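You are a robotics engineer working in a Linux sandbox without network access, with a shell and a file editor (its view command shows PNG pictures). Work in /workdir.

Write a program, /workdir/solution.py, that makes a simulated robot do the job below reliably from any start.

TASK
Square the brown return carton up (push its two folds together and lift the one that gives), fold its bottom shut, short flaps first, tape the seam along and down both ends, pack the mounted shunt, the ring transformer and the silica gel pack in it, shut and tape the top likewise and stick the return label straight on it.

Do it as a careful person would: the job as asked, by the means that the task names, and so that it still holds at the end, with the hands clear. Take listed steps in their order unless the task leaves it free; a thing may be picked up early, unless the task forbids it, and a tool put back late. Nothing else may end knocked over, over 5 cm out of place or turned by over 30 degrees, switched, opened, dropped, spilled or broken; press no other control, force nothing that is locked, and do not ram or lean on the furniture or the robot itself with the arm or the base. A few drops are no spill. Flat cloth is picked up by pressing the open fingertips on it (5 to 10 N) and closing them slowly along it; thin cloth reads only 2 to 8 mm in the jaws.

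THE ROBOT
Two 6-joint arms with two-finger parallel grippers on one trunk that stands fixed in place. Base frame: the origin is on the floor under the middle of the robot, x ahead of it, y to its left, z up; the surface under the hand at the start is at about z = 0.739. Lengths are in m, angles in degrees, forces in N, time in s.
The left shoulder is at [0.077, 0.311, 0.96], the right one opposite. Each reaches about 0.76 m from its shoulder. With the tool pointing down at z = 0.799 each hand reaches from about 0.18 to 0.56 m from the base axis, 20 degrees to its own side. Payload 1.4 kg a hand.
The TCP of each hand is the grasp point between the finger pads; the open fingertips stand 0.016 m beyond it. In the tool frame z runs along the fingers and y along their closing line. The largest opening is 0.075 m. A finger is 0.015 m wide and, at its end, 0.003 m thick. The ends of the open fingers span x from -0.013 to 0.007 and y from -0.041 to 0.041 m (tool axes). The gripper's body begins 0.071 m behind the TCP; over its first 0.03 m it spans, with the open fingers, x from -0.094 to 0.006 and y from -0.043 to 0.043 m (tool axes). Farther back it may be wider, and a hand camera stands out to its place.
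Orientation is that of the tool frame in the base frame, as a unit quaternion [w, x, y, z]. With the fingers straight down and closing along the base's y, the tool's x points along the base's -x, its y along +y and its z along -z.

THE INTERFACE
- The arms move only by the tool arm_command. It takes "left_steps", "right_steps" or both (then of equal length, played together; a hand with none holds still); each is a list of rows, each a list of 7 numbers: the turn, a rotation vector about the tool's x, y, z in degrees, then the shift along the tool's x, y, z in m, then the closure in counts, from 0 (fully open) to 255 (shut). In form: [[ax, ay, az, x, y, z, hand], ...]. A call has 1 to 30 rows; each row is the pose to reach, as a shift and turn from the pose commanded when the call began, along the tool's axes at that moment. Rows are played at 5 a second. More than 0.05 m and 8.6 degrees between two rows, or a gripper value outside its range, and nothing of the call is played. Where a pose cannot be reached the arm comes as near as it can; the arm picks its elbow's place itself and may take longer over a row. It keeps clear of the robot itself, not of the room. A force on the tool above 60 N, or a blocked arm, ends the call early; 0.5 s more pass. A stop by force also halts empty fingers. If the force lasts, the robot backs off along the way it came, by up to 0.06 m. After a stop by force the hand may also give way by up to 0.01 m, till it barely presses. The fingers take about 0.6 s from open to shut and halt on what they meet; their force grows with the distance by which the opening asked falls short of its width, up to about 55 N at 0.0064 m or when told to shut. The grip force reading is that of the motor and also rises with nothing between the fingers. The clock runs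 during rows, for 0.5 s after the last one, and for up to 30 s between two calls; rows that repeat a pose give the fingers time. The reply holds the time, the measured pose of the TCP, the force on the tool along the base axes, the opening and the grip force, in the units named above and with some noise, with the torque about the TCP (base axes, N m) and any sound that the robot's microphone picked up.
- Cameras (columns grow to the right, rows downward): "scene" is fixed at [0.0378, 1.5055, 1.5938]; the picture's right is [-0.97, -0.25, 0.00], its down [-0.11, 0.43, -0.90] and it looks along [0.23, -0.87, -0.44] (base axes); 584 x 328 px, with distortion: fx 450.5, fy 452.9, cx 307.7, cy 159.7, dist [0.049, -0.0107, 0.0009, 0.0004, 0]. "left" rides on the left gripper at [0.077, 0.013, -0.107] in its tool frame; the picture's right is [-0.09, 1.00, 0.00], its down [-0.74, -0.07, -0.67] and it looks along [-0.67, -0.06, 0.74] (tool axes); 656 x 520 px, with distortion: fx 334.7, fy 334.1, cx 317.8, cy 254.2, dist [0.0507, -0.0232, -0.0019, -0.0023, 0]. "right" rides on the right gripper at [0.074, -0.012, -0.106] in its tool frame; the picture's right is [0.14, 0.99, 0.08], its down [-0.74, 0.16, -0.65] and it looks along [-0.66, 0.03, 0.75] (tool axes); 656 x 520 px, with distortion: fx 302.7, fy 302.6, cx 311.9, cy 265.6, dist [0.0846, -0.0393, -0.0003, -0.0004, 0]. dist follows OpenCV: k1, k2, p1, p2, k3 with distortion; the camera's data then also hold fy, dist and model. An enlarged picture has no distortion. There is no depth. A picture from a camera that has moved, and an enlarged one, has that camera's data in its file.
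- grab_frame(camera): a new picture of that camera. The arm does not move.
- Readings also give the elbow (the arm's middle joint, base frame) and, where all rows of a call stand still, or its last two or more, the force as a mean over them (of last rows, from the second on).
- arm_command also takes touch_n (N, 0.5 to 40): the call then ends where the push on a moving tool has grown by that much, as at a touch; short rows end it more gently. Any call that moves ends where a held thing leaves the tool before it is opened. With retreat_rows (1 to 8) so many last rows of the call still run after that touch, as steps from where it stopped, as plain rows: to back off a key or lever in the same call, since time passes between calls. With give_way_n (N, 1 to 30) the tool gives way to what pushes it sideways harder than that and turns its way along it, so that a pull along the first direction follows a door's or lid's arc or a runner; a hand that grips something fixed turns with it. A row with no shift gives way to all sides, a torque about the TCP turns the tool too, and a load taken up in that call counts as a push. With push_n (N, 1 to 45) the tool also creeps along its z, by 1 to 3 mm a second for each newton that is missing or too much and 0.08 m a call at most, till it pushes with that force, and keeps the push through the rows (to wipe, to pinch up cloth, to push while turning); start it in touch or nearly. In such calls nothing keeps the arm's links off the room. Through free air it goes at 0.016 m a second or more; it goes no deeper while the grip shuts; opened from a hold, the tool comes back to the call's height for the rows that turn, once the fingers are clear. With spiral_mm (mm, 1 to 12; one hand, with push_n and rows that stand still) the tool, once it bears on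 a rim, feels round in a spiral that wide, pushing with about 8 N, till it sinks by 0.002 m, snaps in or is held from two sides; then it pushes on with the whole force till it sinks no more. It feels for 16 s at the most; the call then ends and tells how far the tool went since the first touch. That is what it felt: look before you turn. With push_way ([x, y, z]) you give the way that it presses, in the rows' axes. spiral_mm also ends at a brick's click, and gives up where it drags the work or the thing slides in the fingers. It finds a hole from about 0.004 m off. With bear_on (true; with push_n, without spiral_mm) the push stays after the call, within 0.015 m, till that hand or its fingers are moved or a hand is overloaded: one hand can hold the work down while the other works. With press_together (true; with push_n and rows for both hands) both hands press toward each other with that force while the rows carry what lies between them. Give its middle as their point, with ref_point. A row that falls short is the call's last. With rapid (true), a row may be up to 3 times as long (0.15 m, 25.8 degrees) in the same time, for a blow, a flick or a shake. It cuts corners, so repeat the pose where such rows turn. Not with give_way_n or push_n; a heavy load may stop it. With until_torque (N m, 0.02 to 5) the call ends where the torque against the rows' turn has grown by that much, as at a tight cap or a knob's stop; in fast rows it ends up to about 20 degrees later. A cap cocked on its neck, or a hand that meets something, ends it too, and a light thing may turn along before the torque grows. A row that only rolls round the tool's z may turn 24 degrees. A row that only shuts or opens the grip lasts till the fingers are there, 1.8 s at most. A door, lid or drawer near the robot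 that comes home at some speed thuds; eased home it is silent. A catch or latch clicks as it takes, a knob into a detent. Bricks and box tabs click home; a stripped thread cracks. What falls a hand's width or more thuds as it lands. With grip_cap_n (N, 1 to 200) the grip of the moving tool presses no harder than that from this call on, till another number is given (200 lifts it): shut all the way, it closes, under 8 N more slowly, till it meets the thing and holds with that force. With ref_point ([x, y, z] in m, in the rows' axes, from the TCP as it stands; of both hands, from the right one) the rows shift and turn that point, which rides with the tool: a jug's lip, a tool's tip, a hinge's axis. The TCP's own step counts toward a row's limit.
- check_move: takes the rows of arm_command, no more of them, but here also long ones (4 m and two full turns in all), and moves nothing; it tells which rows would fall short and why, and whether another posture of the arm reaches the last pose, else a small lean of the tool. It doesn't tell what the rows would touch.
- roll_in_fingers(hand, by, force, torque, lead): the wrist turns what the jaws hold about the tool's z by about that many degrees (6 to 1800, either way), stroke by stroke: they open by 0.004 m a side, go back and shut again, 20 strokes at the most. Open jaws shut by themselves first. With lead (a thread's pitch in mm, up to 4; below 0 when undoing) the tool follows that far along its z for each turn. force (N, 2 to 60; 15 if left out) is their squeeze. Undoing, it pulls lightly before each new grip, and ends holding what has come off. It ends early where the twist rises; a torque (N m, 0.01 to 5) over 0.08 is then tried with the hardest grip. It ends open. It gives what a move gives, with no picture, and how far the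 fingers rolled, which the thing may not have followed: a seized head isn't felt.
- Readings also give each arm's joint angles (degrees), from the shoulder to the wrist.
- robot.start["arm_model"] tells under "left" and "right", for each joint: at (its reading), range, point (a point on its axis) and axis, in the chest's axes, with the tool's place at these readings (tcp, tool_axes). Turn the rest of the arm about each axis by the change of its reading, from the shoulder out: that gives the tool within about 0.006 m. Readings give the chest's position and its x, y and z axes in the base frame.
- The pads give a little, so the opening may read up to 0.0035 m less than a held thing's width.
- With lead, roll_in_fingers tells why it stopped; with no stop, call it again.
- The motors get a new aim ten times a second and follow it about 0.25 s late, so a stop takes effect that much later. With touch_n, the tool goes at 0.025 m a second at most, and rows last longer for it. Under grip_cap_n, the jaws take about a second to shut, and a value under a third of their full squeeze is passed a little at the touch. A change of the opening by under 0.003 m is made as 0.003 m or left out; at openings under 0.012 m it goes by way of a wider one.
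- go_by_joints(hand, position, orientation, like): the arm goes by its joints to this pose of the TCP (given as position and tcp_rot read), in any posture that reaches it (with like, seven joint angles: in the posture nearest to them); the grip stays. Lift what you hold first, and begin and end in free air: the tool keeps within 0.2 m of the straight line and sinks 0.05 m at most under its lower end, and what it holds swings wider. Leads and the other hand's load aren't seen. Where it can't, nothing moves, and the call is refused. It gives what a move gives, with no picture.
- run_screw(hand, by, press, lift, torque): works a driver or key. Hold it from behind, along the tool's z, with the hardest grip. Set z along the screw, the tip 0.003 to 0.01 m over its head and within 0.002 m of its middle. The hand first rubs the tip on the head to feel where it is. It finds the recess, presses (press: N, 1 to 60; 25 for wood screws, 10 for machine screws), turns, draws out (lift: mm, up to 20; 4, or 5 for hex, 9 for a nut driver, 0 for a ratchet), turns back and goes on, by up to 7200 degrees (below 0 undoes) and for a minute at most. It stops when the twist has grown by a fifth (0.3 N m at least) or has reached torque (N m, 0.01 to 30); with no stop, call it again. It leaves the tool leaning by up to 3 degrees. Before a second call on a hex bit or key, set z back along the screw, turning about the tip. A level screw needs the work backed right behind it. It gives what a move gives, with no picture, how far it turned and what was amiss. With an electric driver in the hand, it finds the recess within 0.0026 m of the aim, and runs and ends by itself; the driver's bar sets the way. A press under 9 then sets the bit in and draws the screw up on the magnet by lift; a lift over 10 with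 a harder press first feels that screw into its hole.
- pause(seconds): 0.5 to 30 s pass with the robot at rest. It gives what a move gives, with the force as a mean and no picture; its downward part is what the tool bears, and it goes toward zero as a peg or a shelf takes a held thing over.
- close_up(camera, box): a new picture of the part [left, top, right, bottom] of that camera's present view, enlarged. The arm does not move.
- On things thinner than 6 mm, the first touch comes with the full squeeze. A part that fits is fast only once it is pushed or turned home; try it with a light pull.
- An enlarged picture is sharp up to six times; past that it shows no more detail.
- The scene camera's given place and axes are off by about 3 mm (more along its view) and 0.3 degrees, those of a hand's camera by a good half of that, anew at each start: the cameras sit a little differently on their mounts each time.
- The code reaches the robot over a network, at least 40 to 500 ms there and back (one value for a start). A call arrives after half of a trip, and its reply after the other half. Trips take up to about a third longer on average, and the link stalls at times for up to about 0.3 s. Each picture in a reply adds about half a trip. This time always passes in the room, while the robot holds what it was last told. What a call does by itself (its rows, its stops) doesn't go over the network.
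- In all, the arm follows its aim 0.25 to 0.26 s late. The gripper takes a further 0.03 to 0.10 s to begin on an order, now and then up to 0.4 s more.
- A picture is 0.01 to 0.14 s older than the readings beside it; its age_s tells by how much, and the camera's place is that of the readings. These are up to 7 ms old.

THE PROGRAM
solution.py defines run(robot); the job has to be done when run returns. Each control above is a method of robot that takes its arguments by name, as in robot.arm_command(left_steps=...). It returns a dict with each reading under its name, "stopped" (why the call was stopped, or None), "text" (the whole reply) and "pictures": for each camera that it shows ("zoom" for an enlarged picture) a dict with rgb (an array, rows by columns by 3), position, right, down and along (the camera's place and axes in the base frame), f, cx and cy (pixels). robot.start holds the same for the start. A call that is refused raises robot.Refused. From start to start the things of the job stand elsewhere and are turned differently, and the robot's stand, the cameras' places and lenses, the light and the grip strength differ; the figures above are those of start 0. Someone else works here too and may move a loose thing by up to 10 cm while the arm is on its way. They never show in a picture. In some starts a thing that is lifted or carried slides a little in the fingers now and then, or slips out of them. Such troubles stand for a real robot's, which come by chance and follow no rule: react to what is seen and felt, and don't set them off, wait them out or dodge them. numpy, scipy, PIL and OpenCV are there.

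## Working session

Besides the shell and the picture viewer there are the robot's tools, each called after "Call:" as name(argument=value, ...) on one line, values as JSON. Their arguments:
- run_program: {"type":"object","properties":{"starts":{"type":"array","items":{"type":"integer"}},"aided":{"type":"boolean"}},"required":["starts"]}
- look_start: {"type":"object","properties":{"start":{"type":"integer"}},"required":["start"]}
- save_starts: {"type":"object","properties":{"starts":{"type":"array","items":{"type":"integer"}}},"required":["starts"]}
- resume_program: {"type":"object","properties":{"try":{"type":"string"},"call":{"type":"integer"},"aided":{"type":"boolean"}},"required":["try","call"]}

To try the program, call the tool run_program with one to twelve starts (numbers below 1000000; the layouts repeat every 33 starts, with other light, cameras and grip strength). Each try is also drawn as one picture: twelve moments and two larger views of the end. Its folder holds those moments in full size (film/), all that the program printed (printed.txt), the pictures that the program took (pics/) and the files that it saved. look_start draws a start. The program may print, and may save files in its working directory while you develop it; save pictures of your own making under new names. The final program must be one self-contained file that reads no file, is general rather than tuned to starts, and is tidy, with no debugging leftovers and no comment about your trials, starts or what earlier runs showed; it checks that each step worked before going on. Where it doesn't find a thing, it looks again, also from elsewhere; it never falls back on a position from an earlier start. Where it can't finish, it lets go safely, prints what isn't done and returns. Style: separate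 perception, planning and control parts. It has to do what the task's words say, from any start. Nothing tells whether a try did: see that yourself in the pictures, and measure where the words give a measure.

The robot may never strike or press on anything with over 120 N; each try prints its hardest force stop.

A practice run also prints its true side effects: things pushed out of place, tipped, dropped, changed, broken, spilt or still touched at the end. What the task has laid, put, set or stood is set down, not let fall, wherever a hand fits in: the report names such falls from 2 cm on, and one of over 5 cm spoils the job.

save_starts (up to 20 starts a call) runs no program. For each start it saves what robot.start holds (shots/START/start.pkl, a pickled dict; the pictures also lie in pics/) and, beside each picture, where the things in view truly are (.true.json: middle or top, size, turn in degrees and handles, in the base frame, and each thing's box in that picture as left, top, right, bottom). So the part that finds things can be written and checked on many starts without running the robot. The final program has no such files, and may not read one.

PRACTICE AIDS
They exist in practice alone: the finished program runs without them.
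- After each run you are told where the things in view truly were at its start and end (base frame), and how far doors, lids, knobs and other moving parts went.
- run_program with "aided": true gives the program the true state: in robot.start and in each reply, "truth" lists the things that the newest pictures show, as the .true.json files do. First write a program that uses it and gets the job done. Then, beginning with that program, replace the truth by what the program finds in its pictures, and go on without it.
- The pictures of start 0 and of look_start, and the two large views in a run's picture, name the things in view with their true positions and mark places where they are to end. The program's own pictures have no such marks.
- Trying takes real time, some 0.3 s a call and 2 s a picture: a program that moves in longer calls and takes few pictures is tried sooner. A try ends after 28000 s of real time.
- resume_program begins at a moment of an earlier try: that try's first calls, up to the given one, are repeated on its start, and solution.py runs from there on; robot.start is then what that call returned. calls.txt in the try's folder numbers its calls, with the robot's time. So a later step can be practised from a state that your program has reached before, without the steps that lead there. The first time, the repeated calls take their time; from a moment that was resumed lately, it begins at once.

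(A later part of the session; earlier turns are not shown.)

```bash
cd /workdir && cat src/i_handling.py src/j_carton.py
```

```text
# ======================================================================== control: handling loose things


def load(arm, thing):
    """Note that a hand holds a thing."""
    balls, grip = thing.balls(), thing.grip
    middle = grip.local(balls[:, :3].mean(0))
    arm.carry(np.column_stack([grip.local(balls[:, :3]), balls[:, 3]]), thing.build.weight, middle,
              grip.local(ROLLER) if thing.name == GUN else middle)


def holds(cell, thing):
    """Tell by the fingers' opening whether a thing is in the hand. If not, it is taken to lie below."""
    arm = cell.bot[thing.hand]
    if 0.7 * thing.width() < arm.opening < thing.width() + 0.012:
        return True
    if thing.grip is not None:
        pose = arm.pose * thing.grip.inverse()
        thing.pose = Pose([*pose.p[:2], thing.home.p[2]], rot(Z, heading(pose.R[:, 0])))
    thing.grip, thing.lost = None, True
    arm.carry()
    return False


def check_hold(cell, thing):
    if not holds(cell, thing):
        raise Failure('the %s is not in the hand' % thing.name)


def pick(cell, thing, grips, k):
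    """Take a thing from the table. Tells whether it still lay where it was expected."""
    bot, hand = cell.bot, thing.hand
    bot.grip(hand, closure(grips.opening))
    cell.travel(hand, thing.pose * grips.taken[k] + 0.07 * Z)
    if not cell.glance(thing):
        before = thing.pose
        cell.see(thing)
        if norm(thing.pose.p - before.p) > 0.012 or thing.pose.angle_to(before) > 8:
            return False
        cell.travel(hand, thing.pose * grips.taken[k] + 0.07 * Z)
    pose = thing.pose * grips.taken[k]
    bot.go(hand, pose + 0.04 * Z, pose, pace=0.01)
    bot.settle(hand)
    bot.grip(hand, SHUT, thing.build.squeeze)
    check_hold(cell, thing)
    thing.grip = grips.held[k]
    load(bot[hand], thing)
    bot.go(hand, pose + 0.07 * Z, pace=0.01)
    check_hold(cell, thing)
    return True


def set_down(cell, thing, pose, way_out, gap):
    """Lower what a hand holds till it rests, open by a gap and draw back."""
    bot, hand = cell.bot, thing.hand
    check_hold(cell, thing)
    bot.go(hand, pose + 0.003 * Z, pace=0.008)
    bot[hand].carry()
    bot.go(hand, pose)
    bot.grip(hand, closure(bot[hand].opening + gap))
    thing.pose, thing.grip = pose * thing.grip.inverse(), None
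    bot.go(hand, *way_out)


def put(cell, thing, place):
    pose = place * thing.grip
    cell.travel(thing.hand, pose + 0.06 * Z)
    set_down(cell, thing, pose, [pose + 0.07 * Z], 0.025)


def slide(cell, ways, force):
    """Fingertips press down at the second pose of their ways and draw what lies there along. Gives how far they got."""
    bot = cell.bot
    bot.move({hand: [way[1], Step(way[1], force=-force * Z), *way[2:-1]] for hand, way in ways.items()}, pace=0.008)
    for last in (False, False, False, False, True):
        lags = {hand: (way[-2].p - bot[hand].pose.p) * [1, 1, 0] for hand, way in ways.items()}
        if last or max(map(norm, lags.values())) < 0.007:
            break
        bot.move({hand: [bot[hand].goal + np.clip(0.7 * lag, -0.012, 0.012)] for hand, lag in lags.items()}, pace=0.004)
    bot.move({hand: [way[-2] - lags[hand], Step(way[-2] - lags[hand], force=0 * Z), way[-1]] for hand, way in ways.items()}, pace=0.008)
    return np.mean([way[-2].p - lags[hand] - way[1].p for hand, way in ways.items()], 0)


def slide_with(cell, hand, way, force=0.0):
    cell.bot.grip(hand, SHUT)
    cell.travel(hand, way[0])
    cell.bot.settle(hand, way[1], 0.003)
    return slide(cell, {hand: way}, force)


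def pull(cell, thing):
    thing.pose = thing.pose + 0.6 * slide_with(cell, thing.hand, plan_pull(cell, thing))
    cell.see(thing)


def make_ready(cell, thing, grips, wanted, zone=Boxes()):
    """Bring a thing to lie outside a zone and so that one of the wanted grips can take it. Gives that grip."""
    for _ in range(6):
        now = grip_scores(cell, thing, grips)
        if np.isfinite((now + wanted).max()) and not in_zone(thing, zone):
            return (now + wanted).argmax()
        if np.isfinite(now.max()):
            k, place = plan_parking(cell, thing, grips, now, wanted, zone)
            if pick(cell, thing, grips, k):
                put(cell, thing, place)
        else:
            pull(cell, thing)
    raise Failure('the %s cannot be brought within reach' % thing.name)


def fetch(cell, thing, grips, wanted):
    """Take a thing with one of the wanted grips, and give that."""
    for _ in range(3):
        k = make_ready(cell, thing, grips, wanted)
        if pick(cell, thing, grips, k):
            return k
    raise Failure('the %s does not stay in its place' % thing.name)


def clear_zone(cell, zone):
    """Move the goods and the gun out of a zone."""
    for thing in sorted(cell.things.values(), key=lambda t: norm(t.pose.p - arm_base(t.hand))):
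        if thing.name != LABEL and in_zone(thing, zone):
            grips = Grips(thing)
            make_ready(cell, thing, grips, upright_scores(grips), zone)


def let_go(cell):
    """Stop pressing, draw both hands back and put down what they hold."""
    bot = cell.bot
    bot.pause(1.0)
    held = [thing for thing in cell.things.values() if thing.grip is not None and holds(cell, thing)]
    busy = [arm for arm in bot.arms.values() if not arm.idle]
    for arm in busy:
        arm.bearing, arm.aim = False, np.clip(arm.q, JOINT_LOW + 1, JOINT_HIGH - 1)
    if busy:
        bot.move({arm.hand: [Step(arm.goal, force=0 * Z)] for arm in busy})
    for arm in busy:
        if all(thing.hand != arm.hand for thing in held):
            arm.carry()
            bot.grip(arm.hand, min(arm.grip, closure(arm.opening + 0.025)))
        bot.go(arm.hand, plan_retreat(cell, arm.hand))
        arm.idle = True
    for thing in held:
        put(cell, thing, plan_putting(cell, thing))
        bot[thing.hand].idle = True


def look_anew(cell):
    if cell.things:
        cell.see_carton()
    for thing in [thing for thing in cell.things.values() if thing.lost]:
        if thing.name in GOODS and cell.carton.upper_end == TOP and cell.find_inside(thing):
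            cell.note_packed(thing)
        else:
            cell.see(thing)


# ======================================================================== control: working on the carton

CARTON_WEIGHT = 1.3


def approach(cell, hand, pose, opening):
    """Bring a hand to the carton with its fingers this far apart."""
    cell.bot.grip(hand, closure(opening))
    cell.travel(hand, pose)
    cell.check_carton(hand)


def drag_flat(cell, target, force=4.0):
    bot, carton = cell.bot, cell.carton
    turn = wrap(heading(target.pose.R[:, 0]) - heading(carton.pose.R[:, 0]))
    share = min(1, 50 / max(abs(turn), 1))
    place = carton.middle + share * (target.middle - carton.middle)
    ways = plan_drag(cell, place, share * turn, force)
    for hand, way in ways.items():
        approach(cell, hand, way[0], 0)
    slide(cell, ways, force)
    cell.expect(carton.moved(carton.slide(place, share * turn)))


def lay_flat_ready(cell):
    """Make room, and slide the flat carton to where both hands can square it."""
    target = plan_flat_place(cell)
    for _ in range(5):
        clear_zone(cell, flat_zone(cell.carton, target) + work_zone(cell))
        near = norm(cell.carton.middle - target.middle) < 0.025 and cell.carton.pose.angle_to(target.pose) < 10
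        if near and squaring_margin(cell, cell.carton) > 4:
            return
        drag_flat(cell, target)
    raise Failure('the flat carton does not slide into place')


def pin_down(bot, stop, inward, force=11.0):
    """The left fingertip feels for the table, then gets on to the ledge by which the lower flap stands out, and bears on it."""
    def height_at(pose):
        bot.go('left', Step(pose, force=-0.6 * force * Z), pace=0.003, hold=2)
        return bot['left'].pose(TIP)[2]

    rise, depth = 0.0065, 0.02
    bot.settle('left', stop + rise * Z)
    table = height_at(stop)
    for _ in range(4):
        bot.go('left', Step(bot['left'].goal, force=0 * Z), bot['left'].goal + rise * Z, stop + rise * Z, pace=0.004)
        bot.settle('left', within=0.001)
        bot.go('left', stop + rise * Z + depth * inward, pace=0.003)
        step = height_at(stop + CARD * Z + depth * inward) - table
        if 0.4 * CARD < step < 1.65 * CARD:
            bot['left'].bearing = True
            bot.go('left', Step(bot['left'].goal, force=-force * Z))
            return
        rise, depth = (rise + 0.0015, depth + 0.005) if step < CARD else (rise - 0.002, depth)
    raise Failure('the fingertip does not find the lower flap')


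def open_walls(cell):
    """The left fingertip stops the carton while the right one pushes the far fold toward it and lifts it."""
    bot, carton = cell.bot, cell.carton
    stop, lifter = plan_squaring(carton)
    inward = carton.pose.R[:, 1]
    for hand, pose, opening in (('right', lifter, FULL_OPENING), ('left', stop, 0)):
        bot[hand].carry(point=TIP)
        approach(cell, hand, pose + 0.04 * Z, opening)
    pin_down(bot, stop, inward)
    pinned, cell.doubts = bot['left'].pose(TIP), [Carton(carton.pose, opening) for opening in (30, 60, 85)]
    bot.go('right', lifter, pace=0.006)
    bot.settle('right')
    for angles, pace, hold in (([1.3], .003, 2), (range(5, 21, 3), .004, 0), (range(23, 63, 3), .008, 0), (range(65, 141, 3), .009, 12)):
        if norm((bot['left'].pose(TIP) - pinned) / [0.02, 0.02, 0.003]) > 1:
            raise Failure('the carton slides away')
        bot.go('right', *fold_arc(carton, lifter, angles), pace=pace, hold=hold)
    bot.go('right', *fold_arc(carton, lifter, range(137, 66, -4)), pace=0.012)
    bot.go('left', Step(bot['left'].goal, force=0 * Z))
    bot['left'].bearing = False
    bot.move({'left': [bot['left'].goal - 0.04 * inward + 0.03 * Z], 'right': [bot['right'].goal + 0.02 * (Z + carton.pose.R[:, 0])]})
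    cell.expect(cell.doubts[-1])


def square_up(cell):
    if cell.carton.opening < 20:
        lay_flat_ready(cell)
        open_walls(cell)
    if cell.carton.opening < 65:
        raise Failure('the carton did not open')


def pinch(cell, hand, way, opening):
    """Take a flap between the fingers."""
    approach(cell, hand, way[0], opening)
    cell.bot.go(hand, way[1], pace=0.009)
    if cell.bot.grip(hand, SHUT) < 0.0012:
        raise Failure('the fingers missed the flap')


def lead_by_flaps(cell, ways, after, weight):
    """Pinch flaps, follow a way with each while bearing a weight, and let go. That should leave the carton as `after`."""
    bot, middle = cell.bot, cell.carton.middle
    cell.rest(*(hand for hand in HANDS if hand not in ways))
    for hand, way in ways.items():
        pinch(cell, hand, way, 0.042)
        bot[hand].carry(weight=weight / len(ways), middle=way[1].local(middle) * (len(ways) == 1))
    cell.doubts = [after]
    bot.move({hand: way[2:-2] for hand, way in ways.items()}, pace=0.012, hold=6)
    bot.move({hand: [way[-2]] for hand, way in ways.items()}, pace=0.006)
    for hand in ways:
        bot[hand].carry()
    bot.move({hand: [way[-2]] for hand, way in ways.items()})
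    for hand, way in ways.items():
        bot.grip(hand, closure(0.032))
        bot.go(hand, way[-1])
    cell.expect(after)


def tip_over(cell, force=5.0):
    bot, before = cell.bot, cell.carton
    plans, left, motion = plan_tip_over(cell, force)
    for hand, (way, pad) in plans.items():
        bot[hand].carry(point=pad)
        approach(cell, hand, way[0], FULL_OPENING)
    for hand, (way, _) in plans.items():
        bot.settle(hand, way[1] + 0.005 * SIDE[hand] * left)
    cell.doubts = [before.moved(motion).resting(cell.table)]
    for stages, share, pace in (([1], 0, .01), ([1], 1, .01), ([2], 1, .008), ([3, 4, 5, 6], 1, .012), ([7], 1, .006), ([7, 8], 0, .015)):
        bot.move({hand: [Step(way[k], force=-SIDE[hand] * share * force * left + 0.5 * Z * (1 < k < 5)) for k in stages]
                  for hand, (way, _) in plans.items()}, pace=pace)
    cell.expect(cell.doubts[0])


def set_up(cell, end, yaw):
    """Stand the carton on the work spot, with this end up and its seam at this heading."""
    place = cell.spot + SHIFTS[yaw]
    for _ in range(5):
        carton = cell.carton
        for arm in cell.bot.arms.values():
            arm.carry()
        if carton.upper_end is None:
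            lead_by_flaps(cell, *plan_stand_up(cell, end, place, (yaw, yaw - 10, yaw + 15, yaw + 30, yaw + 45, yaw + 60)), CARTON_WEIGHT)
        elif carton.upper_end != end:
            tip_over(cell)
        elif norm((carton.middle - place)[:2] * [1, 0.6 if yaw == ACROSS else 1]) > 0.027 or abs(wrap(heading(carton.pose.R[:, 0]) - yaw, 180)) > 6:
            lead_by_flaps(cell, *plan_turn(cell, place, yaw), CARTON_WEIGHT + sum(BUILDS[name].weight for name in cell.packed))
        else:
            return
    raise Failure('the carton does not stand where it should')


def bend(cell, hand, push, force):
    """Fold a flap with as much force as it turns out to need, crease it and let it come back. The other hand holds against."""
    bot, arm, holder = cell.bot, cell.bot[hand], cell.bot[OTHER[hand]]
    arm.carry(point=TIP)
    start = push.stages()[1][0]
    approach(cell, hand, start.pose, FULL_OPENING * (1 - start.grip / SHUT))
    held_at, held_goal, press, aim = holder.pose(TIP), holder.goal, holder.force, push.first + 15

    def go(*rows):
        steps = [push.step(*row) for row in rows]
        bot.move({hand: steps, holder.hand: [Step(held_goal, force=press - step.force * [1, 1, 0]) for step in steps]}, pace=0.008)

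    go((push.first,), (push.first + 3, 2.0, push.first), (aim, 0.8 * force, push.first + 5))
    for _ in range(20):
        angle, radius = push.read(arm, (holder.pose(TIP) - held_at) * [1, 1, 0])
        if angle > push.last - 7 or radius < 0.025 or force >= (16 if angle < 120 else 9):
            break
        force = float(np.clip(force + 0.13 * (aim - angle), 2, 16))
        aim = min(angle + 17, push.last)
        go(((angle + aim) / 2, force, angle), (aim, force, (angle + aim) / 2))
    bot.pause(4.0)
    go(*[(a, share * force, a) for a, share in zip(np.linspace(1, 0.55, 6) * aim, (.7, .5, .35, .2, 0, 0))])
    bot.go(hand, arm.goal + 0.03 * Z)


def fold_short_flaps(cell, end):
    """One hand holds the near long flap while the other folds; first the flap whose push squares the walls.

    Walls that can still give are locked beforehand, by a crease in that flap."""
    for _ in range(6):
        set_up(cell, end, ACROSS)
        carton = cell.carton
        first = (carton.side(-X, (0, 2)) + (1 if carton.opening < 90 else 3)) % 4
        sides = [side for side in (first, 4 - first) if carton.upper_flaps()[side] < 70]
        if not sides:
            return
        if carton.can_shear() and carton.upper_flaps()[1::2].max() < 18:
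            lead_by_flaps(cell, *plan_creasing(cell, first), -2.0)
            continue
        hand, push, way = plan_short_flap(cell, sides[0])
        pinch(cell, OTHER[hand], way, 0.04)
        cell.bot[OTHER[hand]].carry(point=way[1].local(push.hinge + 0.04 * Z))
        bend(cell, hand, push, 5.0)
        cell.bot[OTHER[hand]].carry()
        cell.bot.grip(OTHER[hand], closure(0.035))
        cell.bot.go(OTHER[hand], way[0])
        cell.expect(Carton(carton.pose, 88, carton.folded(sides[:1], 88).flaps))
    raise Failure('the short flaps do not stay folded')


def fold_long_flaps(cell, end):
    """One hand backs the opposite wall while the other folds; first the far flap."""
    for _ in range(4):
        if cell.carton.standing_sides():
            set_up(cell, end, ASLANT)
        carton = cell.carton
        far = carton.side(X + Y, (0, 2))
        sides = [side for side in (far, 2 - far) if carton.upper_flaps()[side] < 42]
        if not sides:
            return
        hand, push, way = plan_long_flap(cell, sides[0])
        approach(cell, OTHER[hand], way[0], LONG_FLAP_OPENINGS[OTHER[hand]])
        cell.bot.settle(OTHER[hand], way[1])
        cell.bot.go(OTHER[hand], way[2])
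        bend(cell, hand, push, 6.0)
        cell.bot.go(OTHER[hand], Step(way[1], force=0 * Z), way[0])
        cell.expect(carton.folded(sides[:1], 52))
    raise Failure('the long flaps do not stay folded')


def hold_shut(cell, force=15.0):
    bot = cell.bot
    opening = np.clip(WIDTH + 0.03 - 2 * FLAP * sind(cell.carton.upper_flaps()[::2].min()), 0.06, FULL_OPENING)
    bot['left'].carry(point=TIP)
    way = plan_hold(cell, opening, force)
    approach(cell, 'left', way[0], opening)
    bot.settle('left')
    for pose, share in ((way[1], 0.3), (way[2], 0.7), (way[2], 1)):
        bot.go('left', Step(pose, force=-share * force * Z), pace=0.006)
    if bot['left'].pose.p[2] > way[2].p[2] + 0.015:
        raise Failure('the flaps do not go down')
    cell.carton, cell.doubts = cell.carton.folded(range(4), 90), [cell.carton]


class Taping:
    """Guides the gun's roller in the seam's frame, while the left hand holds against its push."""

    def __init__(self, cell, gun):
        self.cell, self.bot, self.gun = cell, cell.bot, gun
        self.seam, self.offset, self.force = seam_of(cell.carton), np.zeros(3), 0.0

    def roller(self):
        return self.seam.local(self.bot['right'].pose(self.bot['right'].point))

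    def roll(self, x, z, tilt, way=np.zeros(3), tries=3):
        """Go to a place, pressing one way; with more than one try, correct what is left across that way."""
        left, free = self.bot['left'], way == 0
        force = self.force * self.seam.R @ way
        for _ in range(tries):
            ways = {'right': [Step(self.seam * (gun_at(x, z, tilt) + self.offset * free) * self.gun.grip, force=force)]}
            if norm((left.force + force)[:2]) > 0.1:
                ways['left'] = [Step(left.goal, force=left.force * Z - force * [1, 1, 0])]
            self.bot.move(ways, pace=0.005)
            error = ([x, 0, z] - self.roller()) * free
            if norm(error) < 0.004 or tries == 1:
                break
            self.offset = np.clip(self.offset + 0.7 * error, -0.02, 0.02)
        check_hold(self.cell, self.gun)

    def press(self, x, z, tilt, way):
        """Press harder and harder till the tape is heard to come off the roll."""
        self.bot.sounds = ''
        for self.force in (5.0, 6.5, 8.0):
            self.roll(x, z, tilt, way, 1)
            if 'rip' in self.bot.sounds:
                break
        self.force += 1

    def round_edge(self, *places):
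        """The roller eases off and goes round an edge in the air."""
        self.roll(*places[0], tries=1)
        self.offset = np.zeros(3)
        for place in places[1:]:
            self.roll(*place, tries=3 if place is places[-1] else 1)

    def up_the_wall(self):
        self.cell.travel('right', self.seam * gun_at(-.155, -.05, 0) * self.gun.grip)
        self.roll(-.133, -TAPE_DOWN, 0)
        self.press(-.125, -TAPE_DOWN, 0, X)
        self.roll(-.125, -.014, 0, X)
        self.round_edge((-.126, -.014, 0), (-.132, .018, 0), (-.1, .016, 0))
        self.press(-.1, .011, 0, -Z)
        self.roll(-.04, .011, 0, -Z, 1)

    def along_the_seam(self):
        """The height at which the roller bears also shows how far the gun has slid in the fingers."""
        self.roll(.06, .011, 20, -Z)
        self.roll(.098, .011, 20, -Z)
        self.seam += np.clip(self.roller()[2] - 0.0125, -0.015, 0.015) * Z

    def down_the_wall(self):
        self.round_edge((.098, .012, 20), (.11, .022, FAR_TILT), (.136, .018, FAR_TILT), (.132, -.016, FAR_TILT))
        self.press(.125, -.016, FAR_TILT, -X)
        self.roll(.125, -TAPE_DOWN, FAR_TILT, -X)

    def cut(self):
        self.bot.sounds = ''
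        for tilt in (41, 36, 31, 26, 21):
            self.roll(.125, -TAPE_DOWN, tilt, -X, 1)
            if 'snap' in self.bot.sounds:
                break
        self.roll(.125, -TAPE_DOWN, 36, tries=1)
        self.roll(.15, -.05, 40, tries=1)


def lift_off(cell, hand, shift):
    cell.bot.go(hand, Step(cell.bot[hand].goal, force=0 * Z), cell.bot[hand].goal + shift)


def steady(cell, pose, force=13.0):
    """The left fingertip holds the carton down."""
    cell.travel('left', pose + 0.04 * Z)
    cell.bot.go('left', pose + 0.005 * Z)
    cell.bot.settle('left')
    cell.bot.go('left', Step(pose, force=-3 * Z), Step(pose, force=-force * Z))


def is_taped(cell):
    """Tell whether the flaps are shut and no bare stretch shows along the seam or down its ends."""
    views = cell.see_carton()
    seam, along = seam_of(cell.carton), np.linspace(-1, 1, 12)
    stretches = [('right', vectors(0.1 * along, 0, 0.001), Z)]
    stretches += [(hand, vectors(s * (LENGTH / 2 + CARD), 0, 0.012 * along - 0.024), [s, 0, 0.6]) for hand, s in SIDE.items()]
    for hand, points, way in stretches:
        share = taped_share(views, cell.carton, seam(points), seam.R[:, 1])
        for _ in range(2):
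            if share is None or share < 0.7:
                views.append(cell.watch(hand, seam(points[-1]), 0.27, seam.R @ way))
                share = taped_share(views, cell.carton, seam(points), seam.R[:, 1])
        if share is not None and share < 0.7:
            return False
    return cell.carton.upper_flaps()[::2].min() > 78


def tape_seam(cell):
    bot, gun = cell.bot, cell.things[GUN]
    grips = Grips(gun)
    fetch(cell, gun, grips, taping_scores(grips))
    hold_shut(cell)
    taping = Taping(cell, gun)
    steadying = plan_steady(cell, taping.seam, gun.grip, 13.0)
    taping.up_the_wall()
    lift_off(cell, 'left', taping.seam.R @ [0.04, 0, 0.04])
    bot.grip('left', SHUT)
    cell.rest('left')
    taping.along_the_seam()
    steady(cell, steadying)
    taping.down_the_wall()
    taping.cut()
    lift_off(cell, 'left', 0.04 * Z)
    cell.rest('left')
    put(cell, gun, plan_putting(cell, gun))
    if not is_taped(cell):
        raise Failure('the tape does not cover the seam')
```

```bash
cd /workdir && cat src/g_control.py
```

```text
# ======================================================================== control: soft arms in true coordinates

JOINT_BIAS = np.array([0, .1, .14, 0, 0, 0])
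OPEN, SHUT = 0, 255


def friction_band(q):
    """Degrees by which each joint trails its command; friction grows with the weight that a joint bears."""
    reach = 0.26 * (sind(q[1]) + cosd(q[1] + q[2] - 104)) + 0.1 * sind(q[1] + q[2] + q[3])
    return np.array([.34, .55 + 1.4 * abs(reach), .74, .5 + .7 * abs(sind(q[1] + q[2] + q[3])), .68, .6])


def closure(opening):
    return int(np.clip(round(255 * (1 - opening / FULL_OPENING)), 0, 255))


class Step:
    """A tool pose to reach, with the closure and the force that the tool is to exert there (None: as before)."""

    def __init__(self, pose, grip=None, force=None):
        self.pose, self.grip, self.force = pose, grip, force


class Arm:
    """One arm's state: its readings, the pose it was told, and the true pose and force that this aims at."""

    def __init__(self, hand, model, reply):
        self.hand, self.model, self.q, self.drag = hand, model, None, np.zeros(6)
        self.read(reply)
        self.told, self.aim, self.grip = read_pose(reply, hand), self.q, closure(self.opening)
        self.force, self.spring = np.zeros(3), np.zeros(6)
        self.bearing, self.adrift, self.idle, self.squeeze = False, True, True, 200
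        self.carry()

    def carry(self, balls=np.zeros((0, 4)), weight=0.0, middle=np.zeros(3), point=np.zeros(3)):
        """Note what the hand holds: its shape, weight and middle, and the point that it works with (tool frame)."""
        self.load_balls, self.weight, self.middle, self.point = balls, weight, middle, point

    def halt(self, told):
        """A stop of either arm takes the tension out of both."""
        self.told, self.aim, self.force, self.spring, self.adrift = told, self.q, np.zeros(3), np.zeros(6), True

    def read(self, reply):
        pose = read_pose(reply, self.hand)
        before, self.q = self.q, inverse(self.hand, pose.p, pose.R)
        if before is not None:
            self.drag = np.where(np.abs(self.q - before) > 0.3, np.sign(self.q - before), self.drag)
        self.opening, self.felt = reply[self.hand + '_grip_width'], np.array(reply[self.hand + '_force'])

    @property
    def pose(self):
        return self.model.tool(self.q)

    @property
    def goal(self):
        return self.model.tool(self.aim)

    def told_joints(self):
        return inverse(self.hand, self.told.p, self.told.R)

    def tool_balls(self):
        return np.vstack([gripper_balls(self.opening), self.load_balls])

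    def balls(self):
        centres, radii = arm_balls(self.model, self.q[None], self.tool_balls())
        return centres[0], radii

    def keep_out(self):
        """Balls round the arm where it is, and where it has been told to be: the robot keeps the other arm off these."""
        (centres, radii), (told, told_radii) = self.balls(), arm_balls(self.model.as_read(), self.told_joints(), np.zeros((0, 4)))
        return np.vstack([centres, told]), np.concatenate([radii, told_radii])

    def twist(self, q, force, point):
        """How far the joints' springs are wound up by a force at a point of the tool."""
        p, R, points, axes = self.model.chain(q)
        torque = (np.cross((p + R @ point)[..., None, :] - points, force[..., None, :]) * axes).sum(-1)
        return np.degrees(torque / JOINT_STIFFNESS)

    def exerted(self):
        """The force that the joints' springs put on the working point."""
        per_newton = self.twist(np.tile(self.q, (3, 1)), np.eye(3), self.point).T
        wound = self.told_joints() - self.q + JOINT_BIAS - self.twist(self.q, self.weight * Z, self.middle)
        band = friction_band(self.q)
        return np.linalg.lstsq(per_newton / band[:, None], wound / band - self.drag, rcond=None)[0]

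    def sample(self, steps, counts):
        """Joint angles, closures and forces of the rows that lead through these steps."""
        poses, grips, forces, pose, grip, force = [], [], [], self.goal, self.grip, self.force
        for step, count in zip(steps, counts):
            grip = grip if step.grip is None else step.grip
            new_force = force if step.force is None else np.asarray(step.force, float)
            for share in np.arange(1, count + 1) / count:
                poses.append(pose.towards(step.pose, share))
                grips.append(grip)
                forces.append(force + share * (new_force - force))
            pose, force = step.pose, new_force
        q = self.model.joints(poses)
        if np.any((q < JOINT_LOW) | (q > JOINT_HIGH)):
            raise Failure('a pose is out of the %s arm\'s reach' % self.hand)
        return q, grips, np.array(forces)

    def lead(self, q, forces):
        """Joint angles to ask for, so that the arm gets to q against its friction and exerts these forces."""
        springs = self.twist(q, forces, self.point) + self.twist(q, self.weight * Z, self.middle)
        at = self.aim if self.bearing else self.q
        slack = np.clip(self.told_joints() - self.spring - at + JOINT_BIAS, -friction_band(at), friction_band(at))
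        asked = []
        for target in q:
            moves = np.abs(target - at) > 0.12
            slack = np.where(moves, friction_band(target) * np.sign(target - at), 0.75 * slack)
            at = np.where(moves, target, at)
            asked.append(at + slack - JOINT_BIAS)
        return np.clip(asked + springs, JOINT_LOW + 0.3, JOINT_HIGH - 0.3), springs


class Control:
    """Moves the arms and takes pictures."""

    def __init__(self, robot):
        self.robot, self.calibration = robot, Calibration(robot.start)
        self.arms = {h: Arm(h, self.calibration.arms[h], robot.start) for h in HANDS}
        self.hues, self.sounds = {}, ''

    def __getitem__(self, hand):
        return self.arms[hand]

    def _take(self, reply):
        for arm in self.arms.values():
            arm.read(reply)
        self.sounds += str(reply.get('heard', ''))
        return reply

    def _rows(self, asked, grips):
        """Tool poses for these joint angles, with more rows put in where a step would be too long."""
        rows, last = {h: [] for h in asked}, {h: self[h].told for h in asked}
        poses = {h: [Pose(p, R) for p, R in zip(*forward(h, q)[:2])] for h, q in asked.items()}
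        for k in range(len(next(iter(asked.values())))):
            parts = 1 + int(max(max(norm(poses[h][k].p - last[h].p) / 0.048, last[h].angle_to(poses[h][k]) / 8.3)
                                for h in asked))
            for h in asked:
                rows[h] += [(last[h].towards(poses[h][k], (j + 1) / parts), grips[h][k], k) for j in range(parts)]
                last[h] = poses[h][k]
        return rows

    def _play(self, plans, hold=1, **options):
        """Play rows of (joint angles, closures, forces) for one or both hands. Tells whether they ran to the end."""
        asked, springs, grips = {}, {}, {}
        for h, (q, grip, force) in plans.items():
            asked[h], springs[h] = self[h].lead(q, force)
            grips[h] = grip
        rows = {h: r + r[-1:] * hold for h, r in self._rows(asked, grips).items()}
        for first in range(0, len(next(iter(rows.values()))), 30):
            part = {h: r[first:first + 30] for h, r in rows.items()}
            steps = {h + '_steps': [[*map(float, turn_vector(self[h].told.R.T @ pose.R)),
                                     *map(float, self[h].told.local(pose.p)), int(grip)] for pose, grip, _ in r]
                     for h, r in part.items()}
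            before = {h: read_pose_of(arm) for h, arm in self.arms.items()}
            reply = self._take(self.robot.arm_command(**steps, **options))
            short = re.search(r'(\w+) hand out of reach\D*(\d+)', reply['text'])
            for h, r in part.items():
                arm, last = self[h], r[int(short.group(2)) - 1 if short else -1]
                arm.told, arm.grip, k = self._stop_place(arm, r, reply) if reply['stopped'] else last
                arm.aim, arm.force, arm.spring = plans[h][0][k], plans[h][2][k], springs[h][k]
            if reply['stopped']:
                for h, arm in self.arms.items():
                    arm.halt(arm.told if h in part else before[h])
                if 'touch_n' in options:
                    return False
                raise Failure('a move was stopped: ' + reply['stopped'])
            if short:
                self[short.group(1)].adrift = True
                raise Failure('the %s arm fell short' % short.group(1))
        return True

    @staticmethod
    def _stop_place(arm, rows, reply):
        """After a stop the robot keeps the point of the rows' line that is nearest to where the tool is."""
        found = re.search(r'row (\d+)', reply['stopped'])
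        played = rows[:int(found.group(1))] if found else rows
        if 'the measured one' in reply['stopped']:
            return (read_pose(reply, arm.hand), *played[-1][1:])
        at, options = read_pose(reply, arm.hand).p, []
        for before, (pose, grip, k) in zip([arm.told] + [row[0] for row in played], played):
            line = pose.p - before.p
            share = np.clip((at - before.p) @ line / (line @ line + 1e-12), 0, 1)
            options.append((before.towards(pose, share), grip, k))
        return min(options[::-1], key=lambda option: norm(option[0].p - at))

    def move(self, ways, pace=0.015, hold=1, **options):
        """Move in straight lines, `pace` metres a row. `ways` gives each hand equally many poses or steps."""
        ways = {h: [s if isinstance(s, Step) else Step(s) for s in way] for h, way in ways.items()}
        counts = []
        for h, way in ways.items():
            poses = [self[h].goal] + [s.pose for s in way]
            forces = list(itertools.accumulate([s.force for s in way], lambda a, b: a if b is None else b,
                                               initial=self[h].force))
            counts.append([max(norm(b.p - a.p) / pace, a.angle_to(b) / min(6, 300 * pace), norm(np.subtract(g, f)) / 2, 1)
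                           for a, b, f, g in zip(poses, poses[1:], forces, forces[1:])])
        counts = np.ceil(np.max(counts, 0) - 1e-6).astype(int)
        return self._play({h: self[h].sample(way, counts) for h, way in ways.items()}, hold, **options)

    def go(self, hand, *way, **options):
        return self.move({hand: way}, **options)

    def settle(self, hand, pose=None, within=0.0015, tries=3):
        """Go to a pose in free air and correct what is left."""
        pose = pose or self[hand].goal
        for _ in range(tries):
            if norm(self[hand].pose.p - pose.p) < within and norm(self[hand].goal.p - pose.p) < within:
                break
            self.go(hand, pose, pace=0.006)

    def touch(self, hand, way, distance, force=3.0):
        """Move along a direction until the tool meets something. Tells whether it did."""
        start = self[hand].goal
        self.go(hand, start + 0.005 * way, pace=0.003, hold=0)
        return not self.go(hand, start + distance * way, pace=0.004, hold=0, touch_n=force)

    def follow(self, hand, way):
        """Go along a way given by joint angles."""
        rows = []
        for a, b in zip(way, way[1:]):
            line = forward(hand, np.linspace(a, b, 9))
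            length = norm(np.diff(line[0], axis=0)).sum()
            count = int(max(length / 0.036, norm(b - a) / 7.5)) + 1
            rows += list(np.linspace(a, b, count + 1)[1:])
        before = rows[-2] if len(rows) > 1 else way[0]
        rows[-1:] = [before + share * (rows[-1] - before) for share in (0.55, 0.87, 1)]
        arm = self[hand]
        arm.bearing = False
        self.anchor(hand)
        self._play({hand: (np.array(rows), [arm.grip] * len(rows), np.tile(arm.force, (len(rows), 1)))})
        self.anchor(hand)

    def anchor(self, hand):
        """Make the commanded pose exactly known again, in free air. Where the robot refuses, it is left for later."""
        arm = self[hand]
        if arm.adrift:
            x, y, z, w = (float(c) for c in Rotation.from_matrix(arm.told.R).as_quat())
            with contextlib.suppress(self.robot.Refused):
                self._take(self.robot.go_by_joints(hand=hand, position=[float(c) for c in arm.told.p], orientation=[w, x, y, z]))
                arm.adrift = False

    def grip(self, hand, value, squeeze=200):
        """Set the closure, and the most newtons that the fingers may press with. Gives their opening."""
        arm = self[hand]
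        if (value, squeeze) != (arm.grip, arm.squeeze):
            options = {} if squeeze == arm.squeeze else {'grip_cap_n': squeeze}
            arm.grip, arm.squeeze = value, squeeze
            self._take(self.robot.arm_command(**{hand + '_steps': [[0.0] * 6 + [int(value)]] * 3}, **options))
        return arm.opening

    def pause(self, seconds=0.5):
        self._take(self.robot.pause(seconds=seconds))

    def look(self, camera, box=None):
        """A new picture, or an enlarged part of one, with the robot's own parts marked as hidden."""
        if box is None:
            picture = self.robot.grab_frame(camera=camera)['pictures'][camera]
        else:
            picture = self.robot.close_up(camera=camera, box=[int(c) for c in box])['pictures']['zoom']
        return self.view(camera, picture, box is not None)

    def view(self, camera, picture, enlarged=False):
        joints, given = None, camera_pose(picture)
        if camera == 'scene':
            pose = self.calibration.camera(camera) * self.calibration.scene_given.inverse() * given
        else:
            arm = self[camera]
            tool = read_pose_of(arm) if enlarged else given * arm.model.mount.inverse()
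            joints = inverse(camera, tool.p, tool.R)
            pose = self.calibration.camera(camera, joints) * (tool * arm.model.mount).inverse() * given
        view = View(camera, picture, pose, joints)
        for hand, arm in self.arms.items():
            if hand == camera:
                for hull in gripper_hulls(arm.opening):
                    view.hide(arm.model.tool(joints)(hull))
            else:
                view.hide_balls(*arm.balls())
        view.balance(*self.hues.get(camera, ()))
        return view


def read_pose_of(arm):
    return Pose(*forward(arm.hand, arm.q)[:2])
```

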